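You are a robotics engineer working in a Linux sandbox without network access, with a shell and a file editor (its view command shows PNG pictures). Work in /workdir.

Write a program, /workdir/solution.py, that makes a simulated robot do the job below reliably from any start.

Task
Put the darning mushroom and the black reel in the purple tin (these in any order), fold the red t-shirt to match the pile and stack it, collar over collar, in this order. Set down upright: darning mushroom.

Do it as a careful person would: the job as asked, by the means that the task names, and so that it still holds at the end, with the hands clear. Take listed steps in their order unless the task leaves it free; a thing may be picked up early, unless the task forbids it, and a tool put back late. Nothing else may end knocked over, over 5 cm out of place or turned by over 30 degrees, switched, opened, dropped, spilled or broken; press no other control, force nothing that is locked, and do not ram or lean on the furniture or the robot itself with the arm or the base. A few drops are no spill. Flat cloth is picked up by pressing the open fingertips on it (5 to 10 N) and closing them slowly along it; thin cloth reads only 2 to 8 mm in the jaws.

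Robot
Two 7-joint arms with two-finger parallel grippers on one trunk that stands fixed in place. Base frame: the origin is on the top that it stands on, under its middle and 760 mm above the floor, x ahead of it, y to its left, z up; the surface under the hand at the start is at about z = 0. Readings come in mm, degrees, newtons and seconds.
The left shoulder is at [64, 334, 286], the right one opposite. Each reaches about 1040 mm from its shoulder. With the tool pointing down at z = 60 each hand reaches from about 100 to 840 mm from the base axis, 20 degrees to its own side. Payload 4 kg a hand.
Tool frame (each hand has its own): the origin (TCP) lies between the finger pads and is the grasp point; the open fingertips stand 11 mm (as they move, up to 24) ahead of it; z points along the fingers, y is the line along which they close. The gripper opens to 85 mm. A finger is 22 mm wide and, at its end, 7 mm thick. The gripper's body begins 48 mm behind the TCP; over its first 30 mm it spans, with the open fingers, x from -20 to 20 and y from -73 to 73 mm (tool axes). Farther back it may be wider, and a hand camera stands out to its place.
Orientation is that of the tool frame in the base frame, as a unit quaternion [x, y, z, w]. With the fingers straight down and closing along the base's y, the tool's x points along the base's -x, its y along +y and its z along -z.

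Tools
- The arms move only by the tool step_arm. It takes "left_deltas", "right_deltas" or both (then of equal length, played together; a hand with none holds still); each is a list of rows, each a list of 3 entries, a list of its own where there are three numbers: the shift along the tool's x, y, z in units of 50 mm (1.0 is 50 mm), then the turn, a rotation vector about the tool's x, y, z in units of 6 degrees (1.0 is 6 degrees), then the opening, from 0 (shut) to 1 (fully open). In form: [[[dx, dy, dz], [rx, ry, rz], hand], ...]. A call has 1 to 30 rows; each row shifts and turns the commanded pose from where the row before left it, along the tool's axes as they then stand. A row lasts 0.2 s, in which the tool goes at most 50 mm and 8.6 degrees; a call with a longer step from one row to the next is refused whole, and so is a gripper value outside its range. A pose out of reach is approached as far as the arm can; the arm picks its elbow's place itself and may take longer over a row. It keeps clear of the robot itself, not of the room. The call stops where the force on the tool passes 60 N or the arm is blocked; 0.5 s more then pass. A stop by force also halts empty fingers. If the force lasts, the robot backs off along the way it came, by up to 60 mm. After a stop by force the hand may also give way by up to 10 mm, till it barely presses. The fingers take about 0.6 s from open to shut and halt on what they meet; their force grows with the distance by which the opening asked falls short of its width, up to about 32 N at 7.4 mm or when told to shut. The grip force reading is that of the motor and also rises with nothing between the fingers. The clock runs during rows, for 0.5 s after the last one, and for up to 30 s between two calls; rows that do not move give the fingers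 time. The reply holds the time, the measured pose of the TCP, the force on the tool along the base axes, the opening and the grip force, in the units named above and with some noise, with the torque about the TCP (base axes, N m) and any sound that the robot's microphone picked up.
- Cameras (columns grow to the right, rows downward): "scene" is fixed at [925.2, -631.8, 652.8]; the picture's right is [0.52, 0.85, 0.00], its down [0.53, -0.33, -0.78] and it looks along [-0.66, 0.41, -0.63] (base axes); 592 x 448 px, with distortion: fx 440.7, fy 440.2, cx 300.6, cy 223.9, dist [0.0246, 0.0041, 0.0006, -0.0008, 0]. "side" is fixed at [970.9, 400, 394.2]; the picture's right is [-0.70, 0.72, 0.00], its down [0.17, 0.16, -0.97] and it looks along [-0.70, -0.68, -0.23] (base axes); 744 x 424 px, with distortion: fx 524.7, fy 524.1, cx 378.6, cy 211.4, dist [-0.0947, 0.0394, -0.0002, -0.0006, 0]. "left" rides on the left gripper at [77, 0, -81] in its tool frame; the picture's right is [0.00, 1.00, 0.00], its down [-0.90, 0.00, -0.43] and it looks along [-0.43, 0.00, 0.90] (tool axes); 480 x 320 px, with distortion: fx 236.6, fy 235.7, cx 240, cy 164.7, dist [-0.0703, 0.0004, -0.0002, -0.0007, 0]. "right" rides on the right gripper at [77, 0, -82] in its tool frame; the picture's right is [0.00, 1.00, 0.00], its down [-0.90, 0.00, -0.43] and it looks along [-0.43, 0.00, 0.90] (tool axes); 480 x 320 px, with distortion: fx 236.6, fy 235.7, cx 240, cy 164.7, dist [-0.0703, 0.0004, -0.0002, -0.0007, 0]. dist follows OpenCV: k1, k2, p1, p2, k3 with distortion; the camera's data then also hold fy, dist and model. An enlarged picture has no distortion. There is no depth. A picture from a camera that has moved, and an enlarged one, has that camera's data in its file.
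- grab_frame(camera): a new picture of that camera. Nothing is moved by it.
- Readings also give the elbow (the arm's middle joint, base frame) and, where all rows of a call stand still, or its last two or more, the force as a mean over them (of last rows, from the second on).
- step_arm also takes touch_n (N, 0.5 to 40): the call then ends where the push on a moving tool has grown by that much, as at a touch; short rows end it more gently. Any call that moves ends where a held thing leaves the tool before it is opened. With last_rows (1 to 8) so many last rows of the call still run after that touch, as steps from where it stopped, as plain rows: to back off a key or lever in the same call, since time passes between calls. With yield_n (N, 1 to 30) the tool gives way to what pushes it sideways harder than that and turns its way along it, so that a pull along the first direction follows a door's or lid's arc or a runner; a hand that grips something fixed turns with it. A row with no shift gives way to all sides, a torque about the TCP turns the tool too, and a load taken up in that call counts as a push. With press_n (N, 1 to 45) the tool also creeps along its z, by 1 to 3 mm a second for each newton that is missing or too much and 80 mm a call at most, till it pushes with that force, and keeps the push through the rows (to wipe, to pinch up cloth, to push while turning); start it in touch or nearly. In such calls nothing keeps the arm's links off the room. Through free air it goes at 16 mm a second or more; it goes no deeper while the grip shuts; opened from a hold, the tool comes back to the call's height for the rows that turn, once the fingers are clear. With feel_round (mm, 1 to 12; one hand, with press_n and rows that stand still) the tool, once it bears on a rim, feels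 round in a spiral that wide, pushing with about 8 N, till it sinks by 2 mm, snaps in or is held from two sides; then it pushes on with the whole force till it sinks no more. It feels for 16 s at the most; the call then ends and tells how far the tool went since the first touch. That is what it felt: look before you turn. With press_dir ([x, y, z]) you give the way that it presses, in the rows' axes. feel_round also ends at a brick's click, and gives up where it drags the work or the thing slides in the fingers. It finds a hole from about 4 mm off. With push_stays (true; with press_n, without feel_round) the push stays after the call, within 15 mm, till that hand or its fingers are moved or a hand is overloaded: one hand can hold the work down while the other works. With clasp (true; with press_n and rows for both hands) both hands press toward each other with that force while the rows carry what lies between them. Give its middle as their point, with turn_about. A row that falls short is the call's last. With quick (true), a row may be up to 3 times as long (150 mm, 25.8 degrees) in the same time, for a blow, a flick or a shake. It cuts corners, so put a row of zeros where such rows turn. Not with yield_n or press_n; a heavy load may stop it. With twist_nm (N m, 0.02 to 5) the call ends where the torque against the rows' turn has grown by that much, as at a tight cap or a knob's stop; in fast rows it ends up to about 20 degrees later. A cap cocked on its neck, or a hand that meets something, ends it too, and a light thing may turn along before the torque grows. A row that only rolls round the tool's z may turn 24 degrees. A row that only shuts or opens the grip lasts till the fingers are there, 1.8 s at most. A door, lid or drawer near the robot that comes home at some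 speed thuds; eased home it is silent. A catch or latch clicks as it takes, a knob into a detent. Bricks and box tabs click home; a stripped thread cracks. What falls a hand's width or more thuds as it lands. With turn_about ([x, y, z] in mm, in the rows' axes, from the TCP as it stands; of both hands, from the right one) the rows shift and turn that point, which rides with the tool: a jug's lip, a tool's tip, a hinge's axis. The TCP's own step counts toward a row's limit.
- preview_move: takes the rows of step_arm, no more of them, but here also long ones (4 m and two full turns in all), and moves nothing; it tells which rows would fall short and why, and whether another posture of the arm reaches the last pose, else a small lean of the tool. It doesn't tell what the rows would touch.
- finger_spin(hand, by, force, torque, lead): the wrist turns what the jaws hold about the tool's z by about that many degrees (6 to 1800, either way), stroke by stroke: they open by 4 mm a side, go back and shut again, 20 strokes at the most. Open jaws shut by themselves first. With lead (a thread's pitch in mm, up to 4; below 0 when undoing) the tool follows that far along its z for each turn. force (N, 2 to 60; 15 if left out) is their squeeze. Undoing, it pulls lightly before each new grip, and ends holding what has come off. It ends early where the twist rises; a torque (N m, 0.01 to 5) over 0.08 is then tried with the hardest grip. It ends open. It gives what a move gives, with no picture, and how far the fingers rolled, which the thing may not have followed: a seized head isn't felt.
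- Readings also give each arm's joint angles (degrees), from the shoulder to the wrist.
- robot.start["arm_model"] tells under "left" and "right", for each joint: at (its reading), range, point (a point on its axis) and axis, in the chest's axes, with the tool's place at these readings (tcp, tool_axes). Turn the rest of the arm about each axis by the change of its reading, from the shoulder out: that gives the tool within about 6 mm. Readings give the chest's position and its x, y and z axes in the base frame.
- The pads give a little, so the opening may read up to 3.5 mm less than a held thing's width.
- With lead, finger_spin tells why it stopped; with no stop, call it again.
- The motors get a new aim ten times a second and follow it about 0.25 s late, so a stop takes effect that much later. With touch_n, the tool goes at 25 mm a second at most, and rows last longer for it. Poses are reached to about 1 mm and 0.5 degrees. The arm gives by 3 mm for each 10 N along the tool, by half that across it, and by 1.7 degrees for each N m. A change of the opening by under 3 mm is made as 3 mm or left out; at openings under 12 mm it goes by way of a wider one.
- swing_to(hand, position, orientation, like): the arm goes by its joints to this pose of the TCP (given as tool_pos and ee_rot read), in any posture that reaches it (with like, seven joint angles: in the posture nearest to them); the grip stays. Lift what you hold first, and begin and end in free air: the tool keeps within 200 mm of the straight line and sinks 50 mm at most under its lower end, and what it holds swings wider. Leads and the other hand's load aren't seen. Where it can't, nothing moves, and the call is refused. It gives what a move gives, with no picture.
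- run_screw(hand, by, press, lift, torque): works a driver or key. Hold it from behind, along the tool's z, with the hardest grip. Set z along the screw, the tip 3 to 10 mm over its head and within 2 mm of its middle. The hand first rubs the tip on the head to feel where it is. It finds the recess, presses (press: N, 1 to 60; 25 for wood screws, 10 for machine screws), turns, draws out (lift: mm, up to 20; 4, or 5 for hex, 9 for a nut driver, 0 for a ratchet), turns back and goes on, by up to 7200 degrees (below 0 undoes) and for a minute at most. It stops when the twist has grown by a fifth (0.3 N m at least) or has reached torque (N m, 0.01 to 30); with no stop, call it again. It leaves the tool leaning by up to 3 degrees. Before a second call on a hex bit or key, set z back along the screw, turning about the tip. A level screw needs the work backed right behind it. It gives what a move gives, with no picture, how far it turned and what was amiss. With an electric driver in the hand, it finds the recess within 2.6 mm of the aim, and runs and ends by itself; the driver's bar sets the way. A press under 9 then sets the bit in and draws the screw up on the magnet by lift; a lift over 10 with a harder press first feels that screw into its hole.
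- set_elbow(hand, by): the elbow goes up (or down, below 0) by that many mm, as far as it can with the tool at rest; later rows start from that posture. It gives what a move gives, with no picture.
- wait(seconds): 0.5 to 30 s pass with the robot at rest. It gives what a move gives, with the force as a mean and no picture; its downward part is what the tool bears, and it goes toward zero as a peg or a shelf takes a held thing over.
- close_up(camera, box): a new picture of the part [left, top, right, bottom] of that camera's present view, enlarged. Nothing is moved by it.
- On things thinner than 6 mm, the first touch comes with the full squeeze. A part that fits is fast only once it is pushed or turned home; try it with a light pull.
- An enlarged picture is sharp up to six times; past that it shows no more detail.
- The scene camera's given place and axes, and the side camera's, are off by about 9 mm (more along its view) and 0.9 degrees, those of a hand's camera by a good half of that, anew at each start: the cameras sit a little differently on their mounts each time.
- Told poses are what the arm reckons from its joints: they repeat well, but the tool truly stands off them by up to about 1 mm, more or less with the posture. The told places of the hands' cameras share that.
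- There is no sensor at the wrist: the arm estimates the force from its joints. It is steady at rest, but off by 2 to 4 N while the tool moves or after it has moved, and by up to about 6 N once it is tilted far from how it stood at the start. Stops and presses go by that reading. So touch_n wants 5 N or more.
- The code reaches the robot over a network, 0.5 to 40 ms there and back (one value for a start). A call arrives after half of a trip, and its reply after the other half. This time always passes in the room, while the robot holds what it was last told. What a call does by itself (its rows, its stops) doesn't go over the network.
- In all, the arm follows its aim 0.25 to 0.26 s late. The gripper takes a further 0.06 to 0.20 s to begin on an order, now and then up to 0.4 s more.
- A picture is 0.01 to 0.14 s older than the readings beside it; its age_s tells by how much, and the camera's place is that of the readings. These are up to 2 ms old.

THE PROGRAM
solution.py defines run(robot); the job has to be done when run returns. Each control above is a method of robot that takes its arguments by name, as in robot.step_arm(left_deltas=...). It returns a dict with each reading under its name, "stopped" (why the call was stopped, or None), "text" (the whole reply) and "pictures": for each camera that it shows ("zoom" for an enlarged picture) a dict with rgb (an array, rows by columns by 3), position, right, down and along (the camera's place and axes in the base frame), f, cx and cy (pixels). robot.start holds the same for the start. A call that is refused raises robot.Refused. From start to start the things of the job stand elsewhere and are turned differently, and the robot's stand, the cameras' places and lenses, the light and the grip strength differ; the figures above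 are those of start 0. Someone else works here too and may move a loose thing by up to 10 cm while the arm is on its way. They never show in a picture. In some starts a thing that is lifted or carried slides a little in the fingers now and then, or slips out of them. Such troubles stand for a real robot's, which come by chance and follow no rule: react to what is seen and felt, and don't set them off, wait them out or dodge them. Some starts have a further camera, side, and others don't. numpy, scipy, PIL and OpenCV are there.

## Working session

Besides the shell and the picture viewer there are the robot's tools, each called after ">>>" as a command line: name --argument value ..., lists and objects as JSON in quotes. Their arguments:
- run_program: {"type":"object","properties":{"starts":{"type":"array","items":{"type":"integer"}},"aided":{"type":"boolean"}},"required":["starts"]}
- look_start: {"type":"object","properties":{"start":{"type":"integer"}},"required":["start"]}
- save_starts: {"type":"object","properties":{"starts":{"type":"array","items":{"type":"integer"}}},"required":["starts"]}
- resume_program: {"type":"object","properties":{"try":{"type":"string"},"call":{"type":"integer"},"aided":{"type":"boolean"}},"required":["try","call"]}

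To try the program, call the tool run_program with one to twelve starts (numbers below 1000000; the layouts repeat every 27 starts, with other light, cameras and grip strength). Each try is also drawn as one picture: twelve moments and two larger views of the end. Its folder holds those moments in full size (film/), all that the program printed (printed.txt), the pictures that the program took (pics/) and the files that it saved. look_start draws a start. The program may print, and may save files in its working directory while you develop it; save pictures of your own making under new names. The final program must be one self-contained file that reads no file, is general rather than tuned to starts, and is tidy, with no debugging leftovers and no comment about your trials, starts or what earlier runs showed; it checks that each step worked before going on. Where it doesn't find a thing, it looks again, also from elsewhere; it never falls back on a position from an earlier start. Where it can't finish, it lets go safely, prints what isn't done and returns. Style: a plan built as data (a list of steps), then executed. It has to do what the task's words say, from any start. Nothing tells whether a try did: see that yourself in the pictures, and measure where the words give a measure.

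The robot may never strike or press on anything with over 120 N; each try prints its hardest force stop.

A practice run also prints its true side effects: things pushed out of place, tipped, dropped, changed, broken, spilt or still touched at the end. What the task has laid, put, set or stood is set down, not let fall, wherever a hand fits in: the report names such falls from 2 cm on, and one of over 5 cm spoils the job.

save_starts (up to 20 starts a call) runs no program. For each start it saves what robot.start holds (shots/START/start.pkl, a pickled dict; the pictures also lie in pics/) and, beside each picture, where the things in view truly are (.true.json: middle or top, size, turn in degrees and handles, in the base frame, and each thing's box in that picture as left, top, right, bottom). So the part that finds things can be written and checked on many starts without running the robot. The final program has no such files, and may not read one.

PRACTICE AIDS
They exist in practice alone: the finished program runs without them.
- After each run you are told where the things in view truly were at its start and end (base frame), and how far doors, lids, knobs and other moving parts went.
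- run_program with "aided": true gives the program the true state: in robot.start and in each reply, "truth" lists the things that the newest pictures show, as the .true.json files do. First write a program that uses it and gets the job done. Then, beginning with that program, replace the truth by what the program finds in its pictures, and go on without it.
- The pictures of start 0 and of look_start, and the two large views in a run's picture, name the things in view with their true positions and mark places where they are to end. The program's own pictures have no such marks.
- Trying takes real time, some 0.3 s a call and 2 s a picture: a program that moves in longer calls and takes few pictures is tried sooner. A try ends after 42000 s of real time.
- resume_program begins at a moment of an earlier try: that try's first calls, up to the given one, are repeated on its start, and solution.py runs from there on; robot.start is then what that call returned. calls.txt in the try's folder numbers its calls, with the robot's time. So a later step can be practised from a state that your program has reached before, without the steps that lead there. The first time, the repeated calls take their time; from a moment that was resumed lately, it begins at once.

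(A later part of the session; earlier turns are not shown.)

```bash
cd /workdir; cat src/h_spread.py
```

```text
# ---------------------------------------------------------------- spreading the shirt

FURTHER_MOVE, STROKE = 5.0, 34.0
RELAY_PAIRS = [(a, b) for a, b in itertools.permutations(CORNERS, 2) if a[0] == b[0] or a[1] == b[1]]

# The ground that the laid cloth covers, behind and beside the held line.
LINE_SHAPE = mirrored([(-30, 0), (120, 55), (250, 70), (390, 70), (505, 30)])
LONG_SHAPE = mirrored([(-15, 0), (-15, 120), (0, 255), (110, 240), (220, 200), (330, 155), (330, 0)])
DEEP_SHAPE = mirrored([(-20, 60), (-10, 170), (120, 200), (250, 235), (350, 220), (430, 170), (430, 0)])
FLAT_SHAPE = np.r_[PATTERN, mirrored([(0, 50), (0, 105), (85, 158), (170, 158)])]


def corner_grip(corner, pair):
    """The way from a corner of a held pair to its pinch, and the pinch's inward direction, in the shirt's frame."""
    name, side = corner
    if name == "cuff":
        return INSET * CORNER_INWARD[corner], CORNER_INWARD[corner]
    if pair[0][0] == pair[1][0]:
        return np.array([INSET, -18.0 * side]), np.array([1.0, 0.0])
    return np.array([18.0, -INSET * side]), np.array([0.0, -side])


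def spots_of(pair, face):
    """Where two corners are pinched, in the frame of a shirt that lies face down (1) or face up (-1)."""
    return [(CORNERS[corner] + corner_grip(corner, pair)[0]) * [1, face] for corner in pair]


class Relay:
    """Laying the shirt flat by two of its corners, with a given face down."""

    def __init__(self, pair, face):
        self.pair, self.face = pair, face
        self.finishes = face == 1 and any(name == "hem" for name, _ in pair)
        left, right = spots_of(pair, face)
        middle, trailing = (left + right) / 2, left_of(unit(right - left))
        self.side = np.sign(trailing @ (SHIRT_MIDDLE - middle))
        self.held = Frame(middle, self.side * trailing)
        self.span, self.shape = norm(left - right), self.held.local(FLAT_SHAPE)

    def result(self, frames):
        """The shirt's frames after it has been laid from these frames of the held line."""
        origin, ahead = (frames.at(*self.held.local(np.array(point))) for point in ((0.0, 0.0), (1.0, 0.0)))
        return Frame(origin, ahead - origin)


class Placer:
    """Finds where on the desk the shirt can be laid so that the next moves are in reach."""

    def __init__(self, desk, hands):
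        self.desk, self.hands, self.planner = desk, hands, hands.planner
        self.relays = [Relay(pair, face) for pair in RELAY_PAIRS for face in (1, -1)]
        axes = toward(np.arange(0.0, 360, 10))
        self.frames = Frame(np.repeat(desk.places, len(axes), 0), np.tile(axes, (len(desk.places), 1)))
        self.samples = []
        self.sample_folds()
        self.rankings = self.rank_relays()

    @staticmethod
    def spaced(frames, cost, count, distance, angle):
        """The cheapest frames, with their costs, that differ by that distance or that angle."""
        cost, chosen = cost.copy(), []
        while len(chosen) < count and cost.min() < np.inf:
            best = Frame(frames.origin[cost.argmin()], frames.axis[cost.argmin()])
            chosen.append((cost.min(), best))
            cost[(norm(frames.origin - best.origin) < distance) & (frames.axis @ best.axis > toward(angle)[0])] = np.inf
        return chosen

    def layings(self, hands, span, side, shape, overhang):
        """The better frames for the held line, with cloth of this shape trailing along their axes, and their costs."""
        frames, depth = self.frames, shape[:, 0].max()

        def reach(along, z):
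            if len(hands) == 1:
                return self.planner.reach(hands[0], frames.at(along), z)
            return self.planner.reach_of_both(frames.at(along, side * span / 2), frames.at(along, -side * span / 2), z)

        cost = np.maximum(reach(0, 0), reach(*laying_profile(depth)[0]))
        keep = np.argsort(cost + self.desk.crowding(frames.at(depth * 0.9), 40))[:len(cost) // 5]
        frames, cost = Frame(frames.origin[keep], frames.axis[keep]), cost[keep]
        cost += np.max([self.desk.crowding(frames.at(u, v), overhang) for u, v in shape], 0)
        cost += 0.3 * np.max([self.desk.crowding(frames.at(u + 50, v), 200) for u, v in shape if u > depth / 2], 0)
        return frames, cost

    def rank(self, hands, span, side, shape, afterwards, overhang):
        frames, cost = self.layings(hands, span, side, shape, overhang)
        return self.spaced(frames, cost + afterwards(frames), 3, 70, 18)

    def side_cost(self, frames):
        """A cost for folding in the sides of a shirt that lies in these frames."""
        return np.max([self.planner.reach_of_either(frames.at(u, side * v))
                       + self.desk.crowding(frames.at(u, side * v), -5)
                       for side in (1, -1) for u, v in ((10, 150), (325, 225), (430, 75))], 0)

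    def end_cost(self, frame):
        """The cost of folding up the hem of a shirt in this frame and of stacking it."""
        top = NECK[0]
        moves = (self.hands.choose([move]) for move in (
            hem_move(frame, (0, 0), top), stack_move(frame, (top - 7, top - 7), top / 2 - 8, top, self.desk)))
        return max(move.cost if move else 3 * FEASIBLE for move in moves)

    def sample_folds(self):
        """Rates the last moves in frames all over the desk, and then more densely among the better ones."""
        frames = self.frames
        ends = [self.planner.reach_of_both(frames.at(u, FOLD_HOLD), frames.at(u, -FOLD_HOLD)) for u in (20, 410)]
        turn = np.abs(wrap(heading(frames.axis) - heading(self.desk.pile.axis)))
        cost = self.side_cost(frames) + np.max(ends, 0) + over(turn - 60, 15)
        for count, distance, angle in ((60, 45, 15), (30, 30, 8), (20, 20, 8)):
            self.samples += [(self.end_cost(frame), frame) for _, frame in self.spaced(frames, cost, count, distance, angle)]
            cost = self.folding_cost(frames)

    def folding_cost(self, frames):
        """A cost for folding and stacking a shirt that lies face down in these frames, from the samples around."""
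        weights = np.array([np.exp(-(norm(frames.origin - frame.origin) / 30) ** 2
                                   - (norm(frames.axis - frame.axis) / 0.2) ** 2) for _, frame in self.samples])
        costs = np.array([cost for cost, _ in self.samples])
        return self.side_cost(frames) + (costs @ weights + 0.03 * 5 * FEASIBLE) / (weights.sum(0) + 0.03)

    def rank_relays(self):
        """The best frames for each relay, rated with all the moves that have to follow it till the shirt is folded."""
        layings, picks, costs = {}, {}, {}
        for relay in self.relays:
            layings[relay] = frames, cost = self.layings(HANDS, relay.span, relay.side, relay.shape, -10)
            result = relay.result(frames)
            picks[relay] = {pair: self.planner.reach_of_both(*(result.at(*spot) for spot in spots_of(pair, relay.face)))
                            for pair in RELAY_PAIRS}
            costs[relay] = cost + (self.folding_cost(result) if relay.finishes else np.inf)
        for _ in range(3):
            least = {relay: cost.min() for relay, cost in costs.items()}
            for relay, (_, cost) in layings.items():
                onward = np.min([picks[relay][other.pair] + least[other] for other in self.relays], 0)
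                costs[relay] = np.minimum(costs[relay], cost + FURTHER_MOVE + onward)
        self.least_cost = min(cost.min() for cost in costs.values())
        return {relay: self.spaced(layings[relay][0], cost - self.least_cost, 4, 70, 18) for relay, cost in costs.items()}

    def line_frames(self, hand):
        def afterwards(frames):
            ends = frames.at(0), frames.at(460)
            return np.minimum(self.planner.reach_of_both(*ends), self.planner.reach_of_both(*ends[::-1]))
        if hand not in self.rankings:
            self.rankings[hand] = self.rank([hand], 0, 1, LINE_SHAPE, afterwards, -45)
        return self.rankings[hand]

    def sheet_frames(self, span, side, shape):
        def afterwards(frames):
            far = shape[:, 0].max() - 30
            return 0.4 * self.planner.reach_of_both(frames.at(far, side * 150), frames.at(far, -side * 150))
        if (span, side) not in self.rankings:
            self.rankings[span, side] = self.rank(HANDS, span, side, shape, afterwards, -30)
        return self.rankings[span, side]


class Spreader:
    """Turns the heap into a flat shirt, face down, one looked-at move after the other."""

    def __init__(self, shirt):
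        self.shirt, self.desk, self.hands = shirt, shirt.desk, shirt.hands
        self.placer = Placer(shirt.desk, shirt.hands)
        self.last, self.blind_lays, self.doubts = None, 0, 0

    def laying(self, holds, span, side, shape, ranking, extra, face=1):
        for cost, frame in ranking:
            course = laying_course(holds, span, frame, side, shape[:, 0].max())
            lift, top = (np.array(list(points.values()))[:, :2] for points, _ in course[:2])
            sweep = self.desk.crowding(np.r_[lift, (lift + top) / 2], 200).max()
            yield Move(holds, course, -STROKE * frame.axis, np.array([frame.at(u, v) for u, v in shape]), span,
                       0.7 * cost + extra + 0.3 * sweep, face)

    def hold_at(self, tip):
        spot = tip.point + INSET * tip.inward
        return Hold(spot, tip.inward, ground=self.desk.level(spot))

    def usable(self, *tips):
        """Whether one hand can pinch this tip, or the left and the right hand these two."""
        return all(self.desk.overhang(tip.point) < 5 for tip in tips) and (
            len(tips) == 1 or self.hands.planner.reach_of_both(*(tip.point for tip in tips)) < 14)

    def drags(self, cloth):
        """Hanging the shirt from one tip and drawing it out into a line."""
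        tips = [tip for tip in cloth.tips() if self.usable(tip)][:4]
        if len(tips) < 2:
            others = (cloth.tip_at(point) for point in cloth.outline[::len(cloth.outline) // 6])
            tips += filter(self.usable, others)
        for tip, hand in itertools.product(tips, HANDS):
            yield from self.laying({hand: self.hold_at(tip)}, 0, 1, LINE_SHAPE, self.placer.line_frames(hand),
                                   40 * (tip.share - 0.2) + 0.5)

    def stretches(self, tips, extra):
        """Stretching the shirt between two tips, whichever corners they may be."""
        span, shape = (470, LONG_SHAPE) if norm(tips[0].point - tips[1].point) > 345 else (290, DEEP_SHAPE)
        for order, side in itertools.product(itertools.permutations(tips), (1, -1)):
            if self.usable(*order):
                holds = {hand: self.hold_at(tip) for hand, tip in zip(HANDS, order)}
                yield from self.laying(holds, span, side, shape, self.placer.sheet_frames(span, side, shape), extra)

    def untanglings(self, cloth):
        """The two ends of a line; after a stretch, the tip that hung lowest and one of those that were held."""
        tips = cloth.tips()
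        if self.last is None or len(tips) < 2 or self.blind_lays >= 3:
            return
        held = [pose[:2] for pose in self.last.path[-1].values()]
        near = [min(tips, key=lambda tip: norm(tip.point - spot) + 150 * tip.share) for spot in held]
        if len(held) == 1:
            far = max(tips, key=lambda tip: norm(tip.point - held[0]) - 200 * tip.share)
        else:
            line = Frame(held[0], unit(held[1] - held[0]))
            far = max(tips, key=lambda tip: abs(line.local(tip.point)[1]) - 500 * tip.share)
        for tip, thickness in zip(near, self.hands.thicknesses):
            if norm(tip.point - far.point) > (300 if len(held) == 1 else 170):
                yield from self.stretches((tip, far), 15 * tip.share + 0.8 * thickness - 7)

    def relayings(self, cloth, lie, frame, face):
        """Laying the shirt flat by two neighbouring corners that are in sight."""
        corners = cloth.corners(lie, frame)
        for relay in self.placer.relays:
            pair = [(name, side * face) for name, side in relay.pair]
            if all(corner in corners for corner in pair) and self.usable(*(corners[corner] for corner in pair)):
                holds, doubt = {}, 0.0
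                for hand, corner in zip(HANDS, pair):
                    tip, (offset, inward) = corners[corner], map(frame.turned, corner_grip(corner, pair))
                    holds[hand] = self.hold_at(tip)
                    if corner[0] == "hem" and cloth.distance(tip.point + offset) < -9:
                        holds[hand] = replace(holds[hand], spot=tip.point + offset, inward=inward)
                    doubt += over(norm(tip.point - frame.at(*CORNERS[corner])) - 15, 22)
                yield from self.laying(holds, relay.span + 12, relay.side, relay.shape, self.placer.rankings[relay],
                                       doubt, relay.face)

    def can_be_folded(self, cloth, frame):
        """Whether the shirt lies smooth and in reach; each refusal makes the next verdict milder."""
        cost = self.placer.side_cost(frame) + self.placer.end_cost(frame) - self.placer.least_cost
        self.doubts += 1
        return max(cloth.roughness(frame), cost / (1.5 * FEASIBLE)) < 0.8 + 0.2 * self.doubts

    def spread(self):
        """Gives the frame of the flat shirt."""
        self.last = None
        for _ in range(18):
            cloth, move = self.shirt.look(), None
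            lie, frame = cloth.recognise()
            if lie:
                face = self.last.face if self.last and lie.folded else 1
                if cloth.distance(frame.at(NAPE[0] - 30)) < 0 and self.shirt.shows_front(frame):
                    face = -1
                if face == 1 and not lie.folded and self.can_be_folded(cloth, frame):
                    return frame
            untanglings, self.last = list(self.untanglings(cloth)), None
            if lie:
                move = self.shirt.handle(self.relayings(cloth, lie, frame, face), cloth, 6 * FEASIBLE)
            if move is None:
                move = self.shirt.handle(untanglings, cloth, 3 * FEASIBLE)
                self.blind_lays += 1
            if move is None:
                move, self.blind_lays = self.shirt.handle(self.drags(cloth), cloth, 8 * FEASIBLE), 0
            if move is None:
                raise Trouble("the shirt lies out of reach")
            self.last = move
        raise Trouble("the shirt does not come to lie flat")
```

```bash
cd /workdir; cat src/i_fold.py src/j_job.py; cat dev/hooks.py; cat dev/story.py dev/looks.py dev/S.py
```

```text
# ---------------------------------------------------------------- folding and stacking

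FOLD_HOLD, COLLAR_INSET, HEM_SHORT, FRONT_SEAM = 75.0, 36.0, 18.0, 0.06


def hem_move(frame, edges, top):
    """Turns the hem, which the hands meet this far along the frame, over to just short of the top."""
    holds = {hand: Hold(frame.at(edge + INSET, side * FOLD_HOLD), frame.axis, 4, leeway=20)
             for hand, edge, side in zip(HANDS, edges, (1, -1))}
    landings = {hand: frame.at(top - HEM_SHORT - INSET, side * FOLD_HOLD) for hand, side in zip(HANDS, (1, -1))}
    return Move(holds, folding_course(holds, landings, 22), STROKE * frame.axis)


def stack_move(frame, edges, crease, top, desk, face=1):
    """Lifts the folded shirt by its shoulders and lays it face up on the pile, the crease first."""
    holds, pile = {}, desk.pile
    for hand, side in zip(HANDS, (face, -face)):
        spot = frame.at(edges[side < 0] - COLLAR_INSET, side * FOLD_HOLD)
        holds[hand] = Hold(spot, -frame.axis, 8, desk.level(frame.at(top - 100)), leeway=15, inset=COLLAR_INSET)
    depth = np.mean(edges) - COLLAR_INSET - crease
    line = Frame(pile.at((top - crease) / 2 - depth), pile.axis)
    course = laying_course(holds, 2 * FOLD_HOLD, line, 1, depth, PILE_TOP + 10)
    return Move(holds, course, -(STROKE + 8) * pile.axis, corners_of(pile, *desk.pile_size))


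class Shirt:
    """Spreads, folds and stacks the red t-shirt; its frame runs from the middle of the hem to the collar."""

    def __init__(self, eyes, desk):
        self.eyes, self.desk, self.hands = eyes, desk, ClothHands(eyes)
        self.spreader = Spreader(self)
        self.expected = ring(desk.shirt_place, 140)
        self.frame = self.hand = self.view = None

    def look(self, z=5.0):
        self.hand, self.view, sheet, mask = self.eyes.inspect(is_red, z, 0.2 * SHIRT_AREA, self.expected)
        cloth = Cloth(sheet, mask, self.view.from_above(sheet, z)[0])
        self.expected = cloth.outline[::len(cloth.outline) // 14]
        return cloth

    def shows_front(self, frame, z=5.0):
        collar = corners_of(Frame(frame.at(NAPE[0] - 45), frame.axis), 170, 200)
        close = self.eyes.close_up(self.hand, self.view, at_level(collar, z))
        return neckline(close, Frame(frame.at(NAPE[0]), frame.axis), z, is_red) > FRONT_SEAM

    def handle(self, moves, cloth, limit):
        move = self.hands.make(moves, cloth, limit)
        if move and move.outcome is not None:
            self.expected = move.outcome
        return move

    def spread(self):
        self.frame = self.spreader.spread()

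    def flap_holds(self, cloth, side):
        """Holds on what lies beyond the side crease: the sleeve and the hem's corner, or else the farthest bulge."""
        along, across = (self.frame.local(cloth.outline) * [1, side]).T
        beyond = across - self.desk.pile_size[1] / 2

        def hold(u):
            edge = across[np.abs(along - u) < 7].max()
            return Hold(self.frame.at(u, side * (edge - INSET + 2)), -side * left_of(self.frame.axis))

        if beyond.max() < 15:
            return []
        corner, sleeve = (across - along).argmax(), np.where(along > 240, across - 0.2 * np.abs(along - 325), 0).argmax()
        if beyond[corner] > 25 and beyond[sleeve] > 25:
            return [hold(along[sleeve]), hold(along[corner] + 15)]
        farthest = along[beyond > beyond.max() - 4]
        return [hold(max(np.median(farthest), along[corner] + 15))]

    def flap_move(self, holds):
        landings, crease = {}, self.desk.pile_size[1] / 2
        for hand, hold in holds.items():
            along, across = self.frame.local(hold.spot)
            landings[hand] = self.frame.at(along, np.sign(across) * (crease - max(abs(across) - crease, 16)))
        return Move(holds, folding_course(holds, landings, 14), STROKE * next(iter(holds.values())).inward)

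    def check_length(self, cloth):
        (hem, _), (top, _) = cloth.extent(self.frame)
        if abs(hem - 10) > 40 or abs(top - NECK[0] + 5) > 35:
            raise Untidy("the shirt has shifted")

    def fold_side(self, side):
        for _ in range(5):
            cloth = self.look()
            self.check_length(cloth)
            holds = self.flap_holds(cloth, side)
            if not holds:
                return
            both = [self.flap_move(dict(zip(HANDS, order))) for order in itertools.permutations(holds, 2)]
            single = [self.flap_move({hand: holds[0]}) for hand in HANDS]
            if not (self.handle(both, cloth, 1.5 * FEASIBLE) or self.handle(single, cloth, 6 * FEASIBLE)):
                raise Untidy("a side of the shirt lies out of reach")
        raise Untidy("a side of the shirt does not stay folded in")

    def folded(self, cloth, length):
        """Sets the frame on the folded shirt's middle line; gives its lower and upper end, if it is square."""
        inner = cloth.sheet.distance(opened(cloth.mask, 10)) < 1
        box = rectangle(cloth.sheet, inner)[0]
        axis = toward(heading(self.frame.axis) + wrap(heading(box.axis) - heading(self.frame.axis), 90))
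        self.frame = Frame(box.origin - axis * self.frame.local(box.origin)[0], axis)
        least, most = cloth.extent(self.frame)
        size = most - least
        if (np.abs(size - [length, self.desk.pile_size[1]]) > [0.1 * length, 22]).any():
            raise Untidy("the folded shirt is not of the pile's size")
        if cloth.sheet.area(cloth.mask) < 0.84 * size.prod():
            raise Untidy("the folded shirt is not square")
        return least[0], most[0]

    def edges(self, cloth, end):
        """How far along the frame the left and the right pinch meet the lower (-1) or upper (1) end."""
        along, across = self.frame.local(cloth.points).T
        return [end * (end * along[np.abs(across - side * FOLD_HOLD) < 10]).max() for side in (1, -1)]

    def fold_hem(self):
        cloth = self.look(8)
        if np.ptp(cloth.extent(self.frame)[:, 0]) > 0.75 * NECK[0]:
            top = self.folded(cloth, NECK[0] - 10)[1]
            if not self.handle([hem_move(self.frame, self.edges(cloth, -1), top)], cloth, 6 * FEASIBLE):
                raise Untidy("the hem lies out of reach")
            cloth = self.look(12)
        self.folded(cloth, self.desk.pile_size[0])

    def stack(self):
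        if not self.desk.level(self.expected.mean(0)):
            self.desk.find_pile(corners_of(self.desk.pile, *self.desk.pile_size))
            self.expected = corners_of(Frame(self.frame.at(330), self.frame.axis), *self.desk.pile_size)
            self.put_on_pile(self.look(12), 1)
        pile, half = self.desk.pile, self.desk.pile_size / 2
        for attempt in range(3):
            cloth = self.look(PILE_TOP + 10)
            self.frame = Frame(pile.at(NECK[0] - half[0]), -pile.axis)
            if np.abs(cloth.extent(pile) - [-half, half]).max() < 16 + 3 * attempt:
                self.folded(cloth, self.desk.pile_size[0])
                return
            if attempt < 2:
                self.put_on_pile(cloth, -1)
        raise Untidy("the shirt does not lie square on the pile")

    def put_on_pile(self, cloth, face):
        crease, top = self.folded(cloth, self.desk.pile_size[0])
        if not self.handle([stack_move(self.frame, self.edges(cloth, 1), crease, top, self.desk, face)], cloth, 6 * FEASIBLE):
            raise Untidy("the folded shirt cannot be carried to the pile")


# ---------------------------------------------------------------- the job

class Job:
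    """The robot's parts, and what has been found of the things."""

    def __init__(self, robot):
        self.arms = Arms(robot, Planner(robot.start))
        self.eyes = Eyes(robot, self.arms)
        self.tin = self.shirt = None

    def find_tin(self):
        self.tin = Tin(self.eyes)

    def survey_desk(self):
        desk = Desk(self.eyes, self.tin)
        self.arms.planner.heights = desk.heights
        self.shirt = Shirt(self.eyes, desk)

    def let_go(self):
        """Lowers whatever the hands may hold till they touch, opens them and raises them."""
        arms = self.arms
        holding = [hand for hand in HANDS if arms.pose[hand][GAP] == 0 and arms.gap(hand) > HELD_GAP]
        with suppress(Trouble):
            if holding:
                arms.carry([{hand: moved(arms.pose[hand], up=min(0, 90 - arms.pose[hand][2])) for hand in holding}])
                arms.move({hand: moved(arms.pose[hand], up=min(0, 15 - arms.pose[hand][2])) for hand in holding},
                          step=5, touch_n=6)
        for hand in HANDS:
            with suppress(Trouble):
                if arms.pose[hand][GAP] < 40:
                    arms.shift([hand], gap=42)
                if arms.pose[hand][2] < 110:
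                    arms.shift([hand], up=110 - arms.pose[hand][2])


@dataclass
class Step:
    """A part of the job; the plan goes on without one that is not needed by those after it."""
    name: str
    action: object
    tries: int = 5
    needed: bool = True


SPREAD = Step("spread the shirt face down", lambda job: job.shirt.spread(), 8)
PLAN = [
    Step("calibrate the hand cameras", lambda job: job.eyes.calibrate()),
    Step("find the tin", lambda job: job.find_tin()),
    Step("stand the darning mushroom in the tin", lambda job: job.tin.stow(MUSHROOM), needed=False),
    Step("stand the black reel in the tin", lambda job: job.tin.stow(REEL), needed=False),
    Step("survey the desk", lambda job: job.survey_desk()),
    SPREAD,
    Step("fold in the shirt's left side", lambda job: job.shirt.fold_side(1)),
    Step("fold in the shirt's right side", lambda job: job.shirt.fold_side(-1)),
    Step("fold up the shirt's hem", lambda job: job.shirt.fold_hem()),
    Step("stack the shirt on the pile", lambda job: job.shirt.stack()),
]


def run(robot):
    job, index, failures, undone = Job(robot), 0, [0] * len(PLAN), []
    while index < len(PLAN):
        step = PLAN[index]
        try:
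            step.action(job)
            index += 1
        except (Trouble, robot.Refused) as trouble:
            print(f"{step.name}: {trouble}")
            job.let_go()
            failures[index] += 1
            if failures[index] < step.tries:
                index = PLAN.index(SPREAD) if isinstance(trouble, Untidy) else index
            else:
                end = len(PLAN) if step.needed else index + 1
                undone, index = undone + [left.name for left in PLAN[index:end]], end
    print("not done: " + "; ".join(undone) if undone else "all steps are done")


# ================================================================ development hooks
import builtins, pickle, time, traceback
MOCK = globals().get("MOCK", False)
DEV = dict(n=0, tag="start", job=None, truth=None, t0=time.time(), time=0)
np.set_printoptions(precision=0, suppress=True, linewidth=250)
def log(*a):
    with open("log.txt", "a") as f: builtins.print(*a, file=f)
def ints(v): return np.rint(np.asarray(v, float)).astype(int).tolist()
def print(*a): log("##", *a); builtins.print(*a)
class Spy:
    def __init__(s, robot): s.r = robot; s.start = robot.start; s.Refused = robot.Refused
    def report(s, r, hands, what, t, goals):
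        DEV["time"] = r["time"]; parts = []
        for h in hands:
            parts.append(f"{h[0]} {ints(DEV['job'].arms.measured(h, 0)[:6])} F{ints(r[h + '_ft_force'])} g{r[h + '_finger_gap']} j{ints(r[h + '_joint angles'])}".replace(", ", " "))
        log(f"  . {DEV['tag']} t={r['time']} {what} [{time.time() - t:.0f}s]", " | ".join(parts), goals)
        for l in r["text"].split("\n"):
            if l and not l.startswith(("left_", "right_", "time", "chest")) and "joints allow" not in l: log("  !", l[:260])
    def step_arm(s, **kw):
        if time.time() - DEV["t0"] > DEV.get("limit", 8400): raise RuntimeError("dev time limit")
        t = time.time(); r = s.r.step_arm(**kw); DEV["job"].arms.reply = r
        s.report(r, [h for h in HANDS if h + "_deltas" in kw], f"n{len(kw.get('left_deltas') or kw.get('right_deltas'))}", t, "")
        return r
    def swing_to(s, **kw):
        t = time.time()
        try: r = s.r.swing_to(**kw)
        except s.Refused as e: log("  ! swing refused", kw["hand"], ints(kw["position"]), ints(kw["like"]), str(e)[:200]); raise
        DEV["job"].arms.reply = r; s.report(r, [kw["hand"]], "swing", t, "like" + str(ints(kw["like"])).replace(", ", " "))
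        return r
    def preview_move(s, **kw):
        try: r = s.r.preview_move(**kw)
        except s.Refused as e: log("  ! preview refused", str(e)[:200]); raise
        log("  PREVIEW", len(kw.get('left_deltas') or kw.get('right_deltas')), r["text"][:420].replace("\n", " / ")); return r
    def keep(s, r, key, name):
        p = dict(r["pictures"][key]); p["truth"] = r.get("truth"); p["time"] = DEV["time"]
        cam = name.lstrip("z"); p["gains"] = DEV["job"].eyes.gains[cam]; p["offset"] = np.array(DEV["job"].eyes.offsets.get(cam, np.zeros(3)))
        if DEV["job"]: p["pose"] = {h: moved(DEV["job"].arms.now(h), gap=DEV["job"].arms.gap(h)) for h in HANDS}
        DEV["file"] = f"p{DEV['n']:03d}_{DEV['tag']}_{name}.pkl"
        pickle.dump(p, open(DEV["file"], "wb")); DEV["n"] += 1
        for t in r.get("truth") or []:
            if "centre" in t or "own_corners" in t: DEV.setdefault("things", {})[t["name"]] = t
        return r
    def grab_frame(s, camera): return s.keep(s.r.grab_frame(camera=camera), camera, camera)
    def close_up(s, camera, box): return s.keep(s.r.close_up(camera=camera, box=box), "zoom", "z" + camera)
def snap(*cams):
    for c in cams:
        if c in DEV["spy"].start["pictures"] and not MOCK: DEV["spy"].grab_frame(c)
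def hook(cls, name, tag=None, before=None, after=None):
    f = getattr(cls, name)
    def g(*a, **k):
        old = DEV["tag"]; DEV["tag"] = tag or old; t = time.process_time()
        try:
            if before: before(*a, **k)
            r = f(*a, **k); DEV["cpu"] = time.process_time() - t
            if after: after(r, *a, **k)
            return r
        except Trouble as e:
            if tag: log("  trouble in", name, e)
            raise
        finally: DEV["tag"] = old
    setattr(cls, name, g)
def true(name): return DEV.get("things", {}).get(name, {})
def shirt_truth():
    t = true("red t-shirt")
    return np.array(t["own_corners"] + [t["neck"]], float) if t else None
def true_face():
    C = shirt_truth()
    if C is None: return 0
    cross = lambda a, b, c: (b[0] - a[0]) * (c[1] - a[1]) - (b[1] - a[1]) * (c[0] - a[0])
    return int(np.sign(sum(cross(C[0], C[i], C[i + 1]) for i in (1, 2)) + cross(C[2], C[4], C[3]))) * (1 if MOCK else FACE_SIGN)
FACE_SIGN = -1
def note(**kw): pickle.dump(kw, open(DEV["file"][:-4] + ".note", "wb"))
def after_look(c, shirt, *a):
    C = shirt_truth(); note(outline=c.outline)
    log(f"LOOK {DEV['file']} t={DEV['time']} wall={time.time() - DEV['t0']:.0f} spread {c.spread:.2f} truth", None if C is None else ints(C), true("red t-shirt").get("lies_open"), true("red t-shirt").get("top_z"))
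hook(Job, "__init__", after=lambda r, job, robot: DEV.update(job=job))
def after_desk(r, d, eyes, tin):
    log("DESK", ints(d.pile.origin), ints(heading(d.pile.axis)), ints(d.pile_size), "true", true("folded yellow t-shirt").get("centre"), true("folded yellow t-shirt").get("yaw"), "places", len(d.places))
    pickle.dump(dict(corner=d.sheet.corner, clear=d.clearances.astype("f2"), pile=(d.pile.origin, d.pile.axis), size=d.pile_size, places=d.places), open("desk.note", "wb"))
hook(Desk, "__init__", "desk", after=after_desk)
hook(Desk, "find_pile", "pile")
hook(Tin, "look_for", "things")
hook(Tin, "approach", "approach")
hook(Tin, "stow", "stow")
hook(Tin, "track", after=lambda r, tin, v: log("TIN", DEV["file"], ints(tin.frame.origin), ints(heading(tin.frame.axis)), "true", true("purple tin").get("centre"), true("purple tin").get("yaw")))
hook(Tin, "locate", after=lambda r, tin, t, v, near, radius: log("FIND", DEV["file"], t.name, r, ints(tin.places.get(t, [0, 0])), round(float(t.find(v, tin.places[t], 15, tin.level(tin.places[t]))[1]), 2) if r else "", "true", true(t.name).get("centre"), true(t.name).get("tilt")))
hook(Shirt, "look", "look", after=after_look)
hook(Eyes, "calibrate", "cal", after=lambda r, e: log("CAL", {h: ints(o) for h, o in e.offsets.items()}))
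hook(Cloth, "recognise", after=lambda r, c: log("LIE", r[0] and (LIES.index(r[0]), ints(r[1].origin), ints(heading(r[1].axis)), round(float(c.fit(r[0])[0]), 1), list(c.corners(*r)))))
def after_verdict(r, s, c, f):
    e = PATTERN_SHEET.read(LIES[0].errors, f.local(c.outline))
    log("VERDICT", r, f"rough {c.roughness(f):.2f} (mean {e.mean():.1f} p96 {np.percentile(e, 96):.0f} ridges {c.ridges():.2f}) side {s.placer.side_cost(f):.1f} end {s.placer.end_cost(f):.1f} least {s.placer.least_cost:.1f}")
hook(Spreader, "can_be_folded", after=after_verdict)
_neckline = neckline
def neckline(view, nape, z, colour):
    r = _neckline(view, nape, z, colour); log("NECK", DEV["file"], round(float(r), 3), "true face", true_face() if colour is is_red else "")
    if colour is is_red: note(nape=(nape.origin, nape.axis), z=z, face=true_face())
    if MOCK: return float(true_face() == -1) if colour is is_red else float(nape.axis @ MOCK_COLLAR > 0)
    return r
hook(Shirt, "shows_front", "face")
def before_folded(s, c, length): log("FOLDED", ints(length), ints(c.extent(s.frame)), "pile", ints(c.extent(s.desk.pile)), "area", ints(c.sheet.area(c.mask) / 100), "ridges", round(float(c.ridges()), 2))
hook(Shirt, "folded", before=before_folded, after=lambda r, s, c, length: log("   ->", ints(s.frame.origin), ints(heading(s.frame.axis)), ints(c.extent(s.frame)), "fill", round(float(c.sheet.area(c.mask) / np.ptp(c.extent(s.frame), axis=0).prod()), 2)))
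hook(Shirt, "stack", after=lambda r, s: (s.shows_front(Frame(s.frame.at(s.folded(s.look(PILE_TOP + 10), 229)[1] - NECK[0]), s.frame.axis), PILE_TOP + 12)))
hook(Placer, "__init__", after=lambda r, p, *a: log("PLACER cpu", round(DEV["cpu"], 1), "least", round(float(p.least_cost), 1)))
hook(Placer, "end_cost", "rate")
hook(ClothHands, "choose", after=lambda m, *a: DEV["tag"] != "rate" and log("CHOSE", m and f"cost {m.cost:.1f} span {m.span:.0f} " + " ".join(f"{h} {ints(o.spot)} in {ints(heading(o.inward))} -> {ints(m.path[-1][h][:3])}" for h, o in m.holds.items()) + f" stroke {ints(heading(m.stroke))}", f"cpu {DEV['cpu']:.1f}"))
hook(ClothHands, "correction", after=lambda r, s, hand, hold, cloth: (note(spot=hold.spot + r, inward=hold.inward, outline=cloth.outline + r), log("CORR", DEV["file"], ints(r))))
hook(ClothHands, "pinch", "pinch", after=lambda r, s, move, c: snap(*move.holds))
hook(ClothHands, "stretch", "stretch", after=lambda r, s, span: log("STRETCH", ints(span), "->", ints(r)))
hook(ClothHands, "perform", "carry")
hook(ClothHands, "get_ready", "ready", after=lambda r, *a: r or log("NOT READY"))
hook(ClothHands, "let_go", "letgo", before=lambda s, hands, stroke: snap("scene", *hands), after=lambda r, s, hands, stroke: snap(*hands))
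hook(Job, "let_go", "recover", before=lambda job: snap("scene", "side"))
for _n in ("drags", "relayings"): hook(Spreader, _n, before=lambda *a, _n=_n: log("TRY", _n))
for _n in ("fold_side", "fold_hem", "stack"): hook(Shirt, _n, before=lambda s, *a, _n=_n: log("STEP", _n, *a))
_run = run
def run(robot):
    DEV["spy"] = Spy(robot)
    if "setup" in globals(): setup(robot)
    try: _run(DEV["spy"])
    except Exception: log(traceback.format_exc()); builtins.print(traceback.format_exc()[-600:])
    DEV["tag"] = "end"; snap("scene", "side"); log("END t", DEV["time"], "wall", round(time.time() - DEV["t0"]))
# story.py RUN [starts]: one line per start
import sys,re,glob
for f in sorted(glob.glob(f'/workdir/runs/{sys.argv[1]}_start*/log.txt'),key=lambda r:int(r.split('start')[1].split('/')[0])):
    s=f.split('start')[1].split('/')[0]
    if len(sys.argv)>2 and s not in sys.argv[2].split(','): continue
    out=[]
    for l in open(f):
        if l.startswith('LOOK'): out.append('|'+str(int(l.split()[1][1:4].strip('_'))))
        elif l.startswith('LIE') and 'None' not in l[:9]: out.append('L'+l[5:7].strip(','))
        elif l.startswith('NECK') and re.search(r'true face -?1',l): v=float(l.split()[2]); t=int(l.split()[-1]); out.append(('F' if v>.06 else 'B')+('' if (v>.06)==(t==-1) else '!'))
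        elif l.startswith('VERDICT'): w=l.split(); out.append(('OK' if 'True' in w[1] else 'no')+f"(r{w[3]},e{l.split('end ')[1].split()[0]})")
        elif l.startswith('CHOSE cost'): out.append('c'+str(round(float(l.split()[2])))+('' if 'left' in l and 'right' in l else 's'))
        elif l.startswith('CHOSE None'): pass
        elif l.startswith('NOT READY'): out.append('x')
        elif l.startswith('STEP'): out.append('<'+''.join(l.split()[1:]).replace('fold_','')+'>')
        elif l.startswith('##'): out.append('#'+l.split(': ')[-1].strip()[-22:].replace(' ','_'))
    print(s+':',' '.join(out).replace('| ','|'))
# looks.py RUN -> builds dev/looks_RUN.pkl: list of dict(start,file,rgb,mask,truth,centre)
import sys; sys.path.insert(0,'/workdir/dev')
from S import *
def truth(v):
    for t in v.p.get('truth') or []:
        if t['name']=='red t-shirt' and 'own_corners' in t: return np.array(t['own_corners']+[t['neck']],float)
def load(run):
    fn=f'/workdir/dev/looks_{run}.pkl'
    if os.path.exists(fn): return pickle.load(open(fn,'rb'))
    L=[]
    for r in sorted(glob.glob(f'/workdir/runs/{run}_start*'),key=lambda r:int(r.split('start')[1])):
        last=None
        for n in sorted(glob.glob(r+'/p*_look_*.note')):
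            o=pickle.load(open(n,'rb'))['outline']; v=view(n[:-5]+'.pkl'); T=truth(v)
            if T is None or (last is not None and np.abs(T-last).max()<6): continue
            last=T; c=(o.min(0)+o.max(0))/2; sh=S.Sheet(c,440,2.); m,_=S.silhouette([v],sh,5,S.is_red)
            L.append(dict(start=int(r.split('start')[1]),n=int(os.path.basename(n)[1:4]),file=n[:-5]+'.pkl',rgb=v.from_above(sh,5)[0].clip(0,255).astype('u1'),mask=m,truth=T,centre=c))
    pickle.dump(L,open(fn,'wb')); return L
def tile(d,px=150,half=330,draw=None,text=''):
    a=int((440-half)/2); im=d['rgb'][a:-a,a:-a].astype('f4'); im=im*(110/max(np.median(im[d['mask'][a:-a,a:-a]][:,0]),30))
    im=np.ascontiguousarray(cv2.resize(im,(px,px),interpolation=cv2.INTER_AREA).clip(0,255).astype('u1'))
    P=lambda p:np.rint(((np.asarray(p)[...,:2]-d['centre']+half)*px/(2*half))[...,::-1]).astype('i4')
    if draw: draw(im,P)
    for p,col in zip(d['truth'],[(0,255,0),(0,160,0),(0,255,255),(60,120,255),(255,255,255)]): cv2.circle(im,tuple(P(p).tolist()),2,col,-1)
    return label(im,f"{d['start']}/{d['n']} {text}",10)
if __name__=='__main__':
    L=load(sys.argv[1]); print(len(L)); st=[int(s) for s in sys.argv[2].split(',')] if len(sys.argv)>2 else None
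    show([tile(d) for d in L if st is None or d['start'] in st],13,.8)
import sys,glob,types,pickle,os,numpy as np,cv2
from PIL import Image
S=types.ModuleType('sol'); sys.modules['sol']=S; exec(compile(''.join(open(f).read() for f in sorted(glob.glob('/workdir/src/*.py'))),'sol','exec'),S.__dict__)
_pl={}; WB=True; CAL=not os.environ.get('NOCAL'); OFF=pickle.load(open('/workdir/dev/offsets.pkl','rb'))
def view(f):
    p=pickle.load(open(f,'rb')); cam=f[:-4].split('_')[-1].lstrip('z'); st=int(f.split('start')[1].split('/')[0]); gp=f'/workdir/shots/{st}/start.pkl'
    v=S.View(p,p['gains'] if 'gains' in p else S.white_gains(pickle.load(open(gp,'rb'))['pictures'][cam]['rgb']) if os.path.exists(gp) and WB else 1.)
    if cam in S.HANDS and 'pose' in p and CAL: v.position+=S.axes_of(p['pose'][cam])@p.get('offset',OFF.get((st,cam),np.zeros(3)))
    v.T={}; v.p=p; v.name=f.split('start')[1].replace('.pkl','')
    for t in p.get('truth') or []:
        if 'centre' in t: v.T[t['name']]=t
    cam=f[:-4].split('_')[-1]; cam=cam[1:] if cam[0]=='z' else cam; v.cam=cam; v.zoom=f[:-4].split('_')[-1][0]=='z'
    if 'pose' in p:
        i=int(f.split('start')[1].split('/')[0])%27
        if i not in _pl: _pl[i]=S.Planner(pickle.load(open(f'/workdir/shots/{i}/start.pkl','rb')))
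        for h,pose in p['pose'].items():
            first=len(S.HAND_BALLS)*(h==cam); v.hide_balls(_pl[i].balls(h,pose)[first:],S.RADII[first:])
            if h==cam: v.hide_fingers(pose)
    return v
def show(ims,cols,gamma=.75):
    ims=list(ims)
    while len(ims)%cols: ims.append(ims[0]*0)
    im=np.vstack([np.hstack(ims[i:i+cols]) for i in range(0,len(ims),cols)]).clip(0,255); Image.fromarray((255*(im/255.)**gamma).astype('u1')).save('/workdir/view/a.png')
def label(im,t,y=12): im=np.ascontiguousarray(im); cv2.putText(im,t,(2,y),0,.38,(255,255,0),1); return im
```

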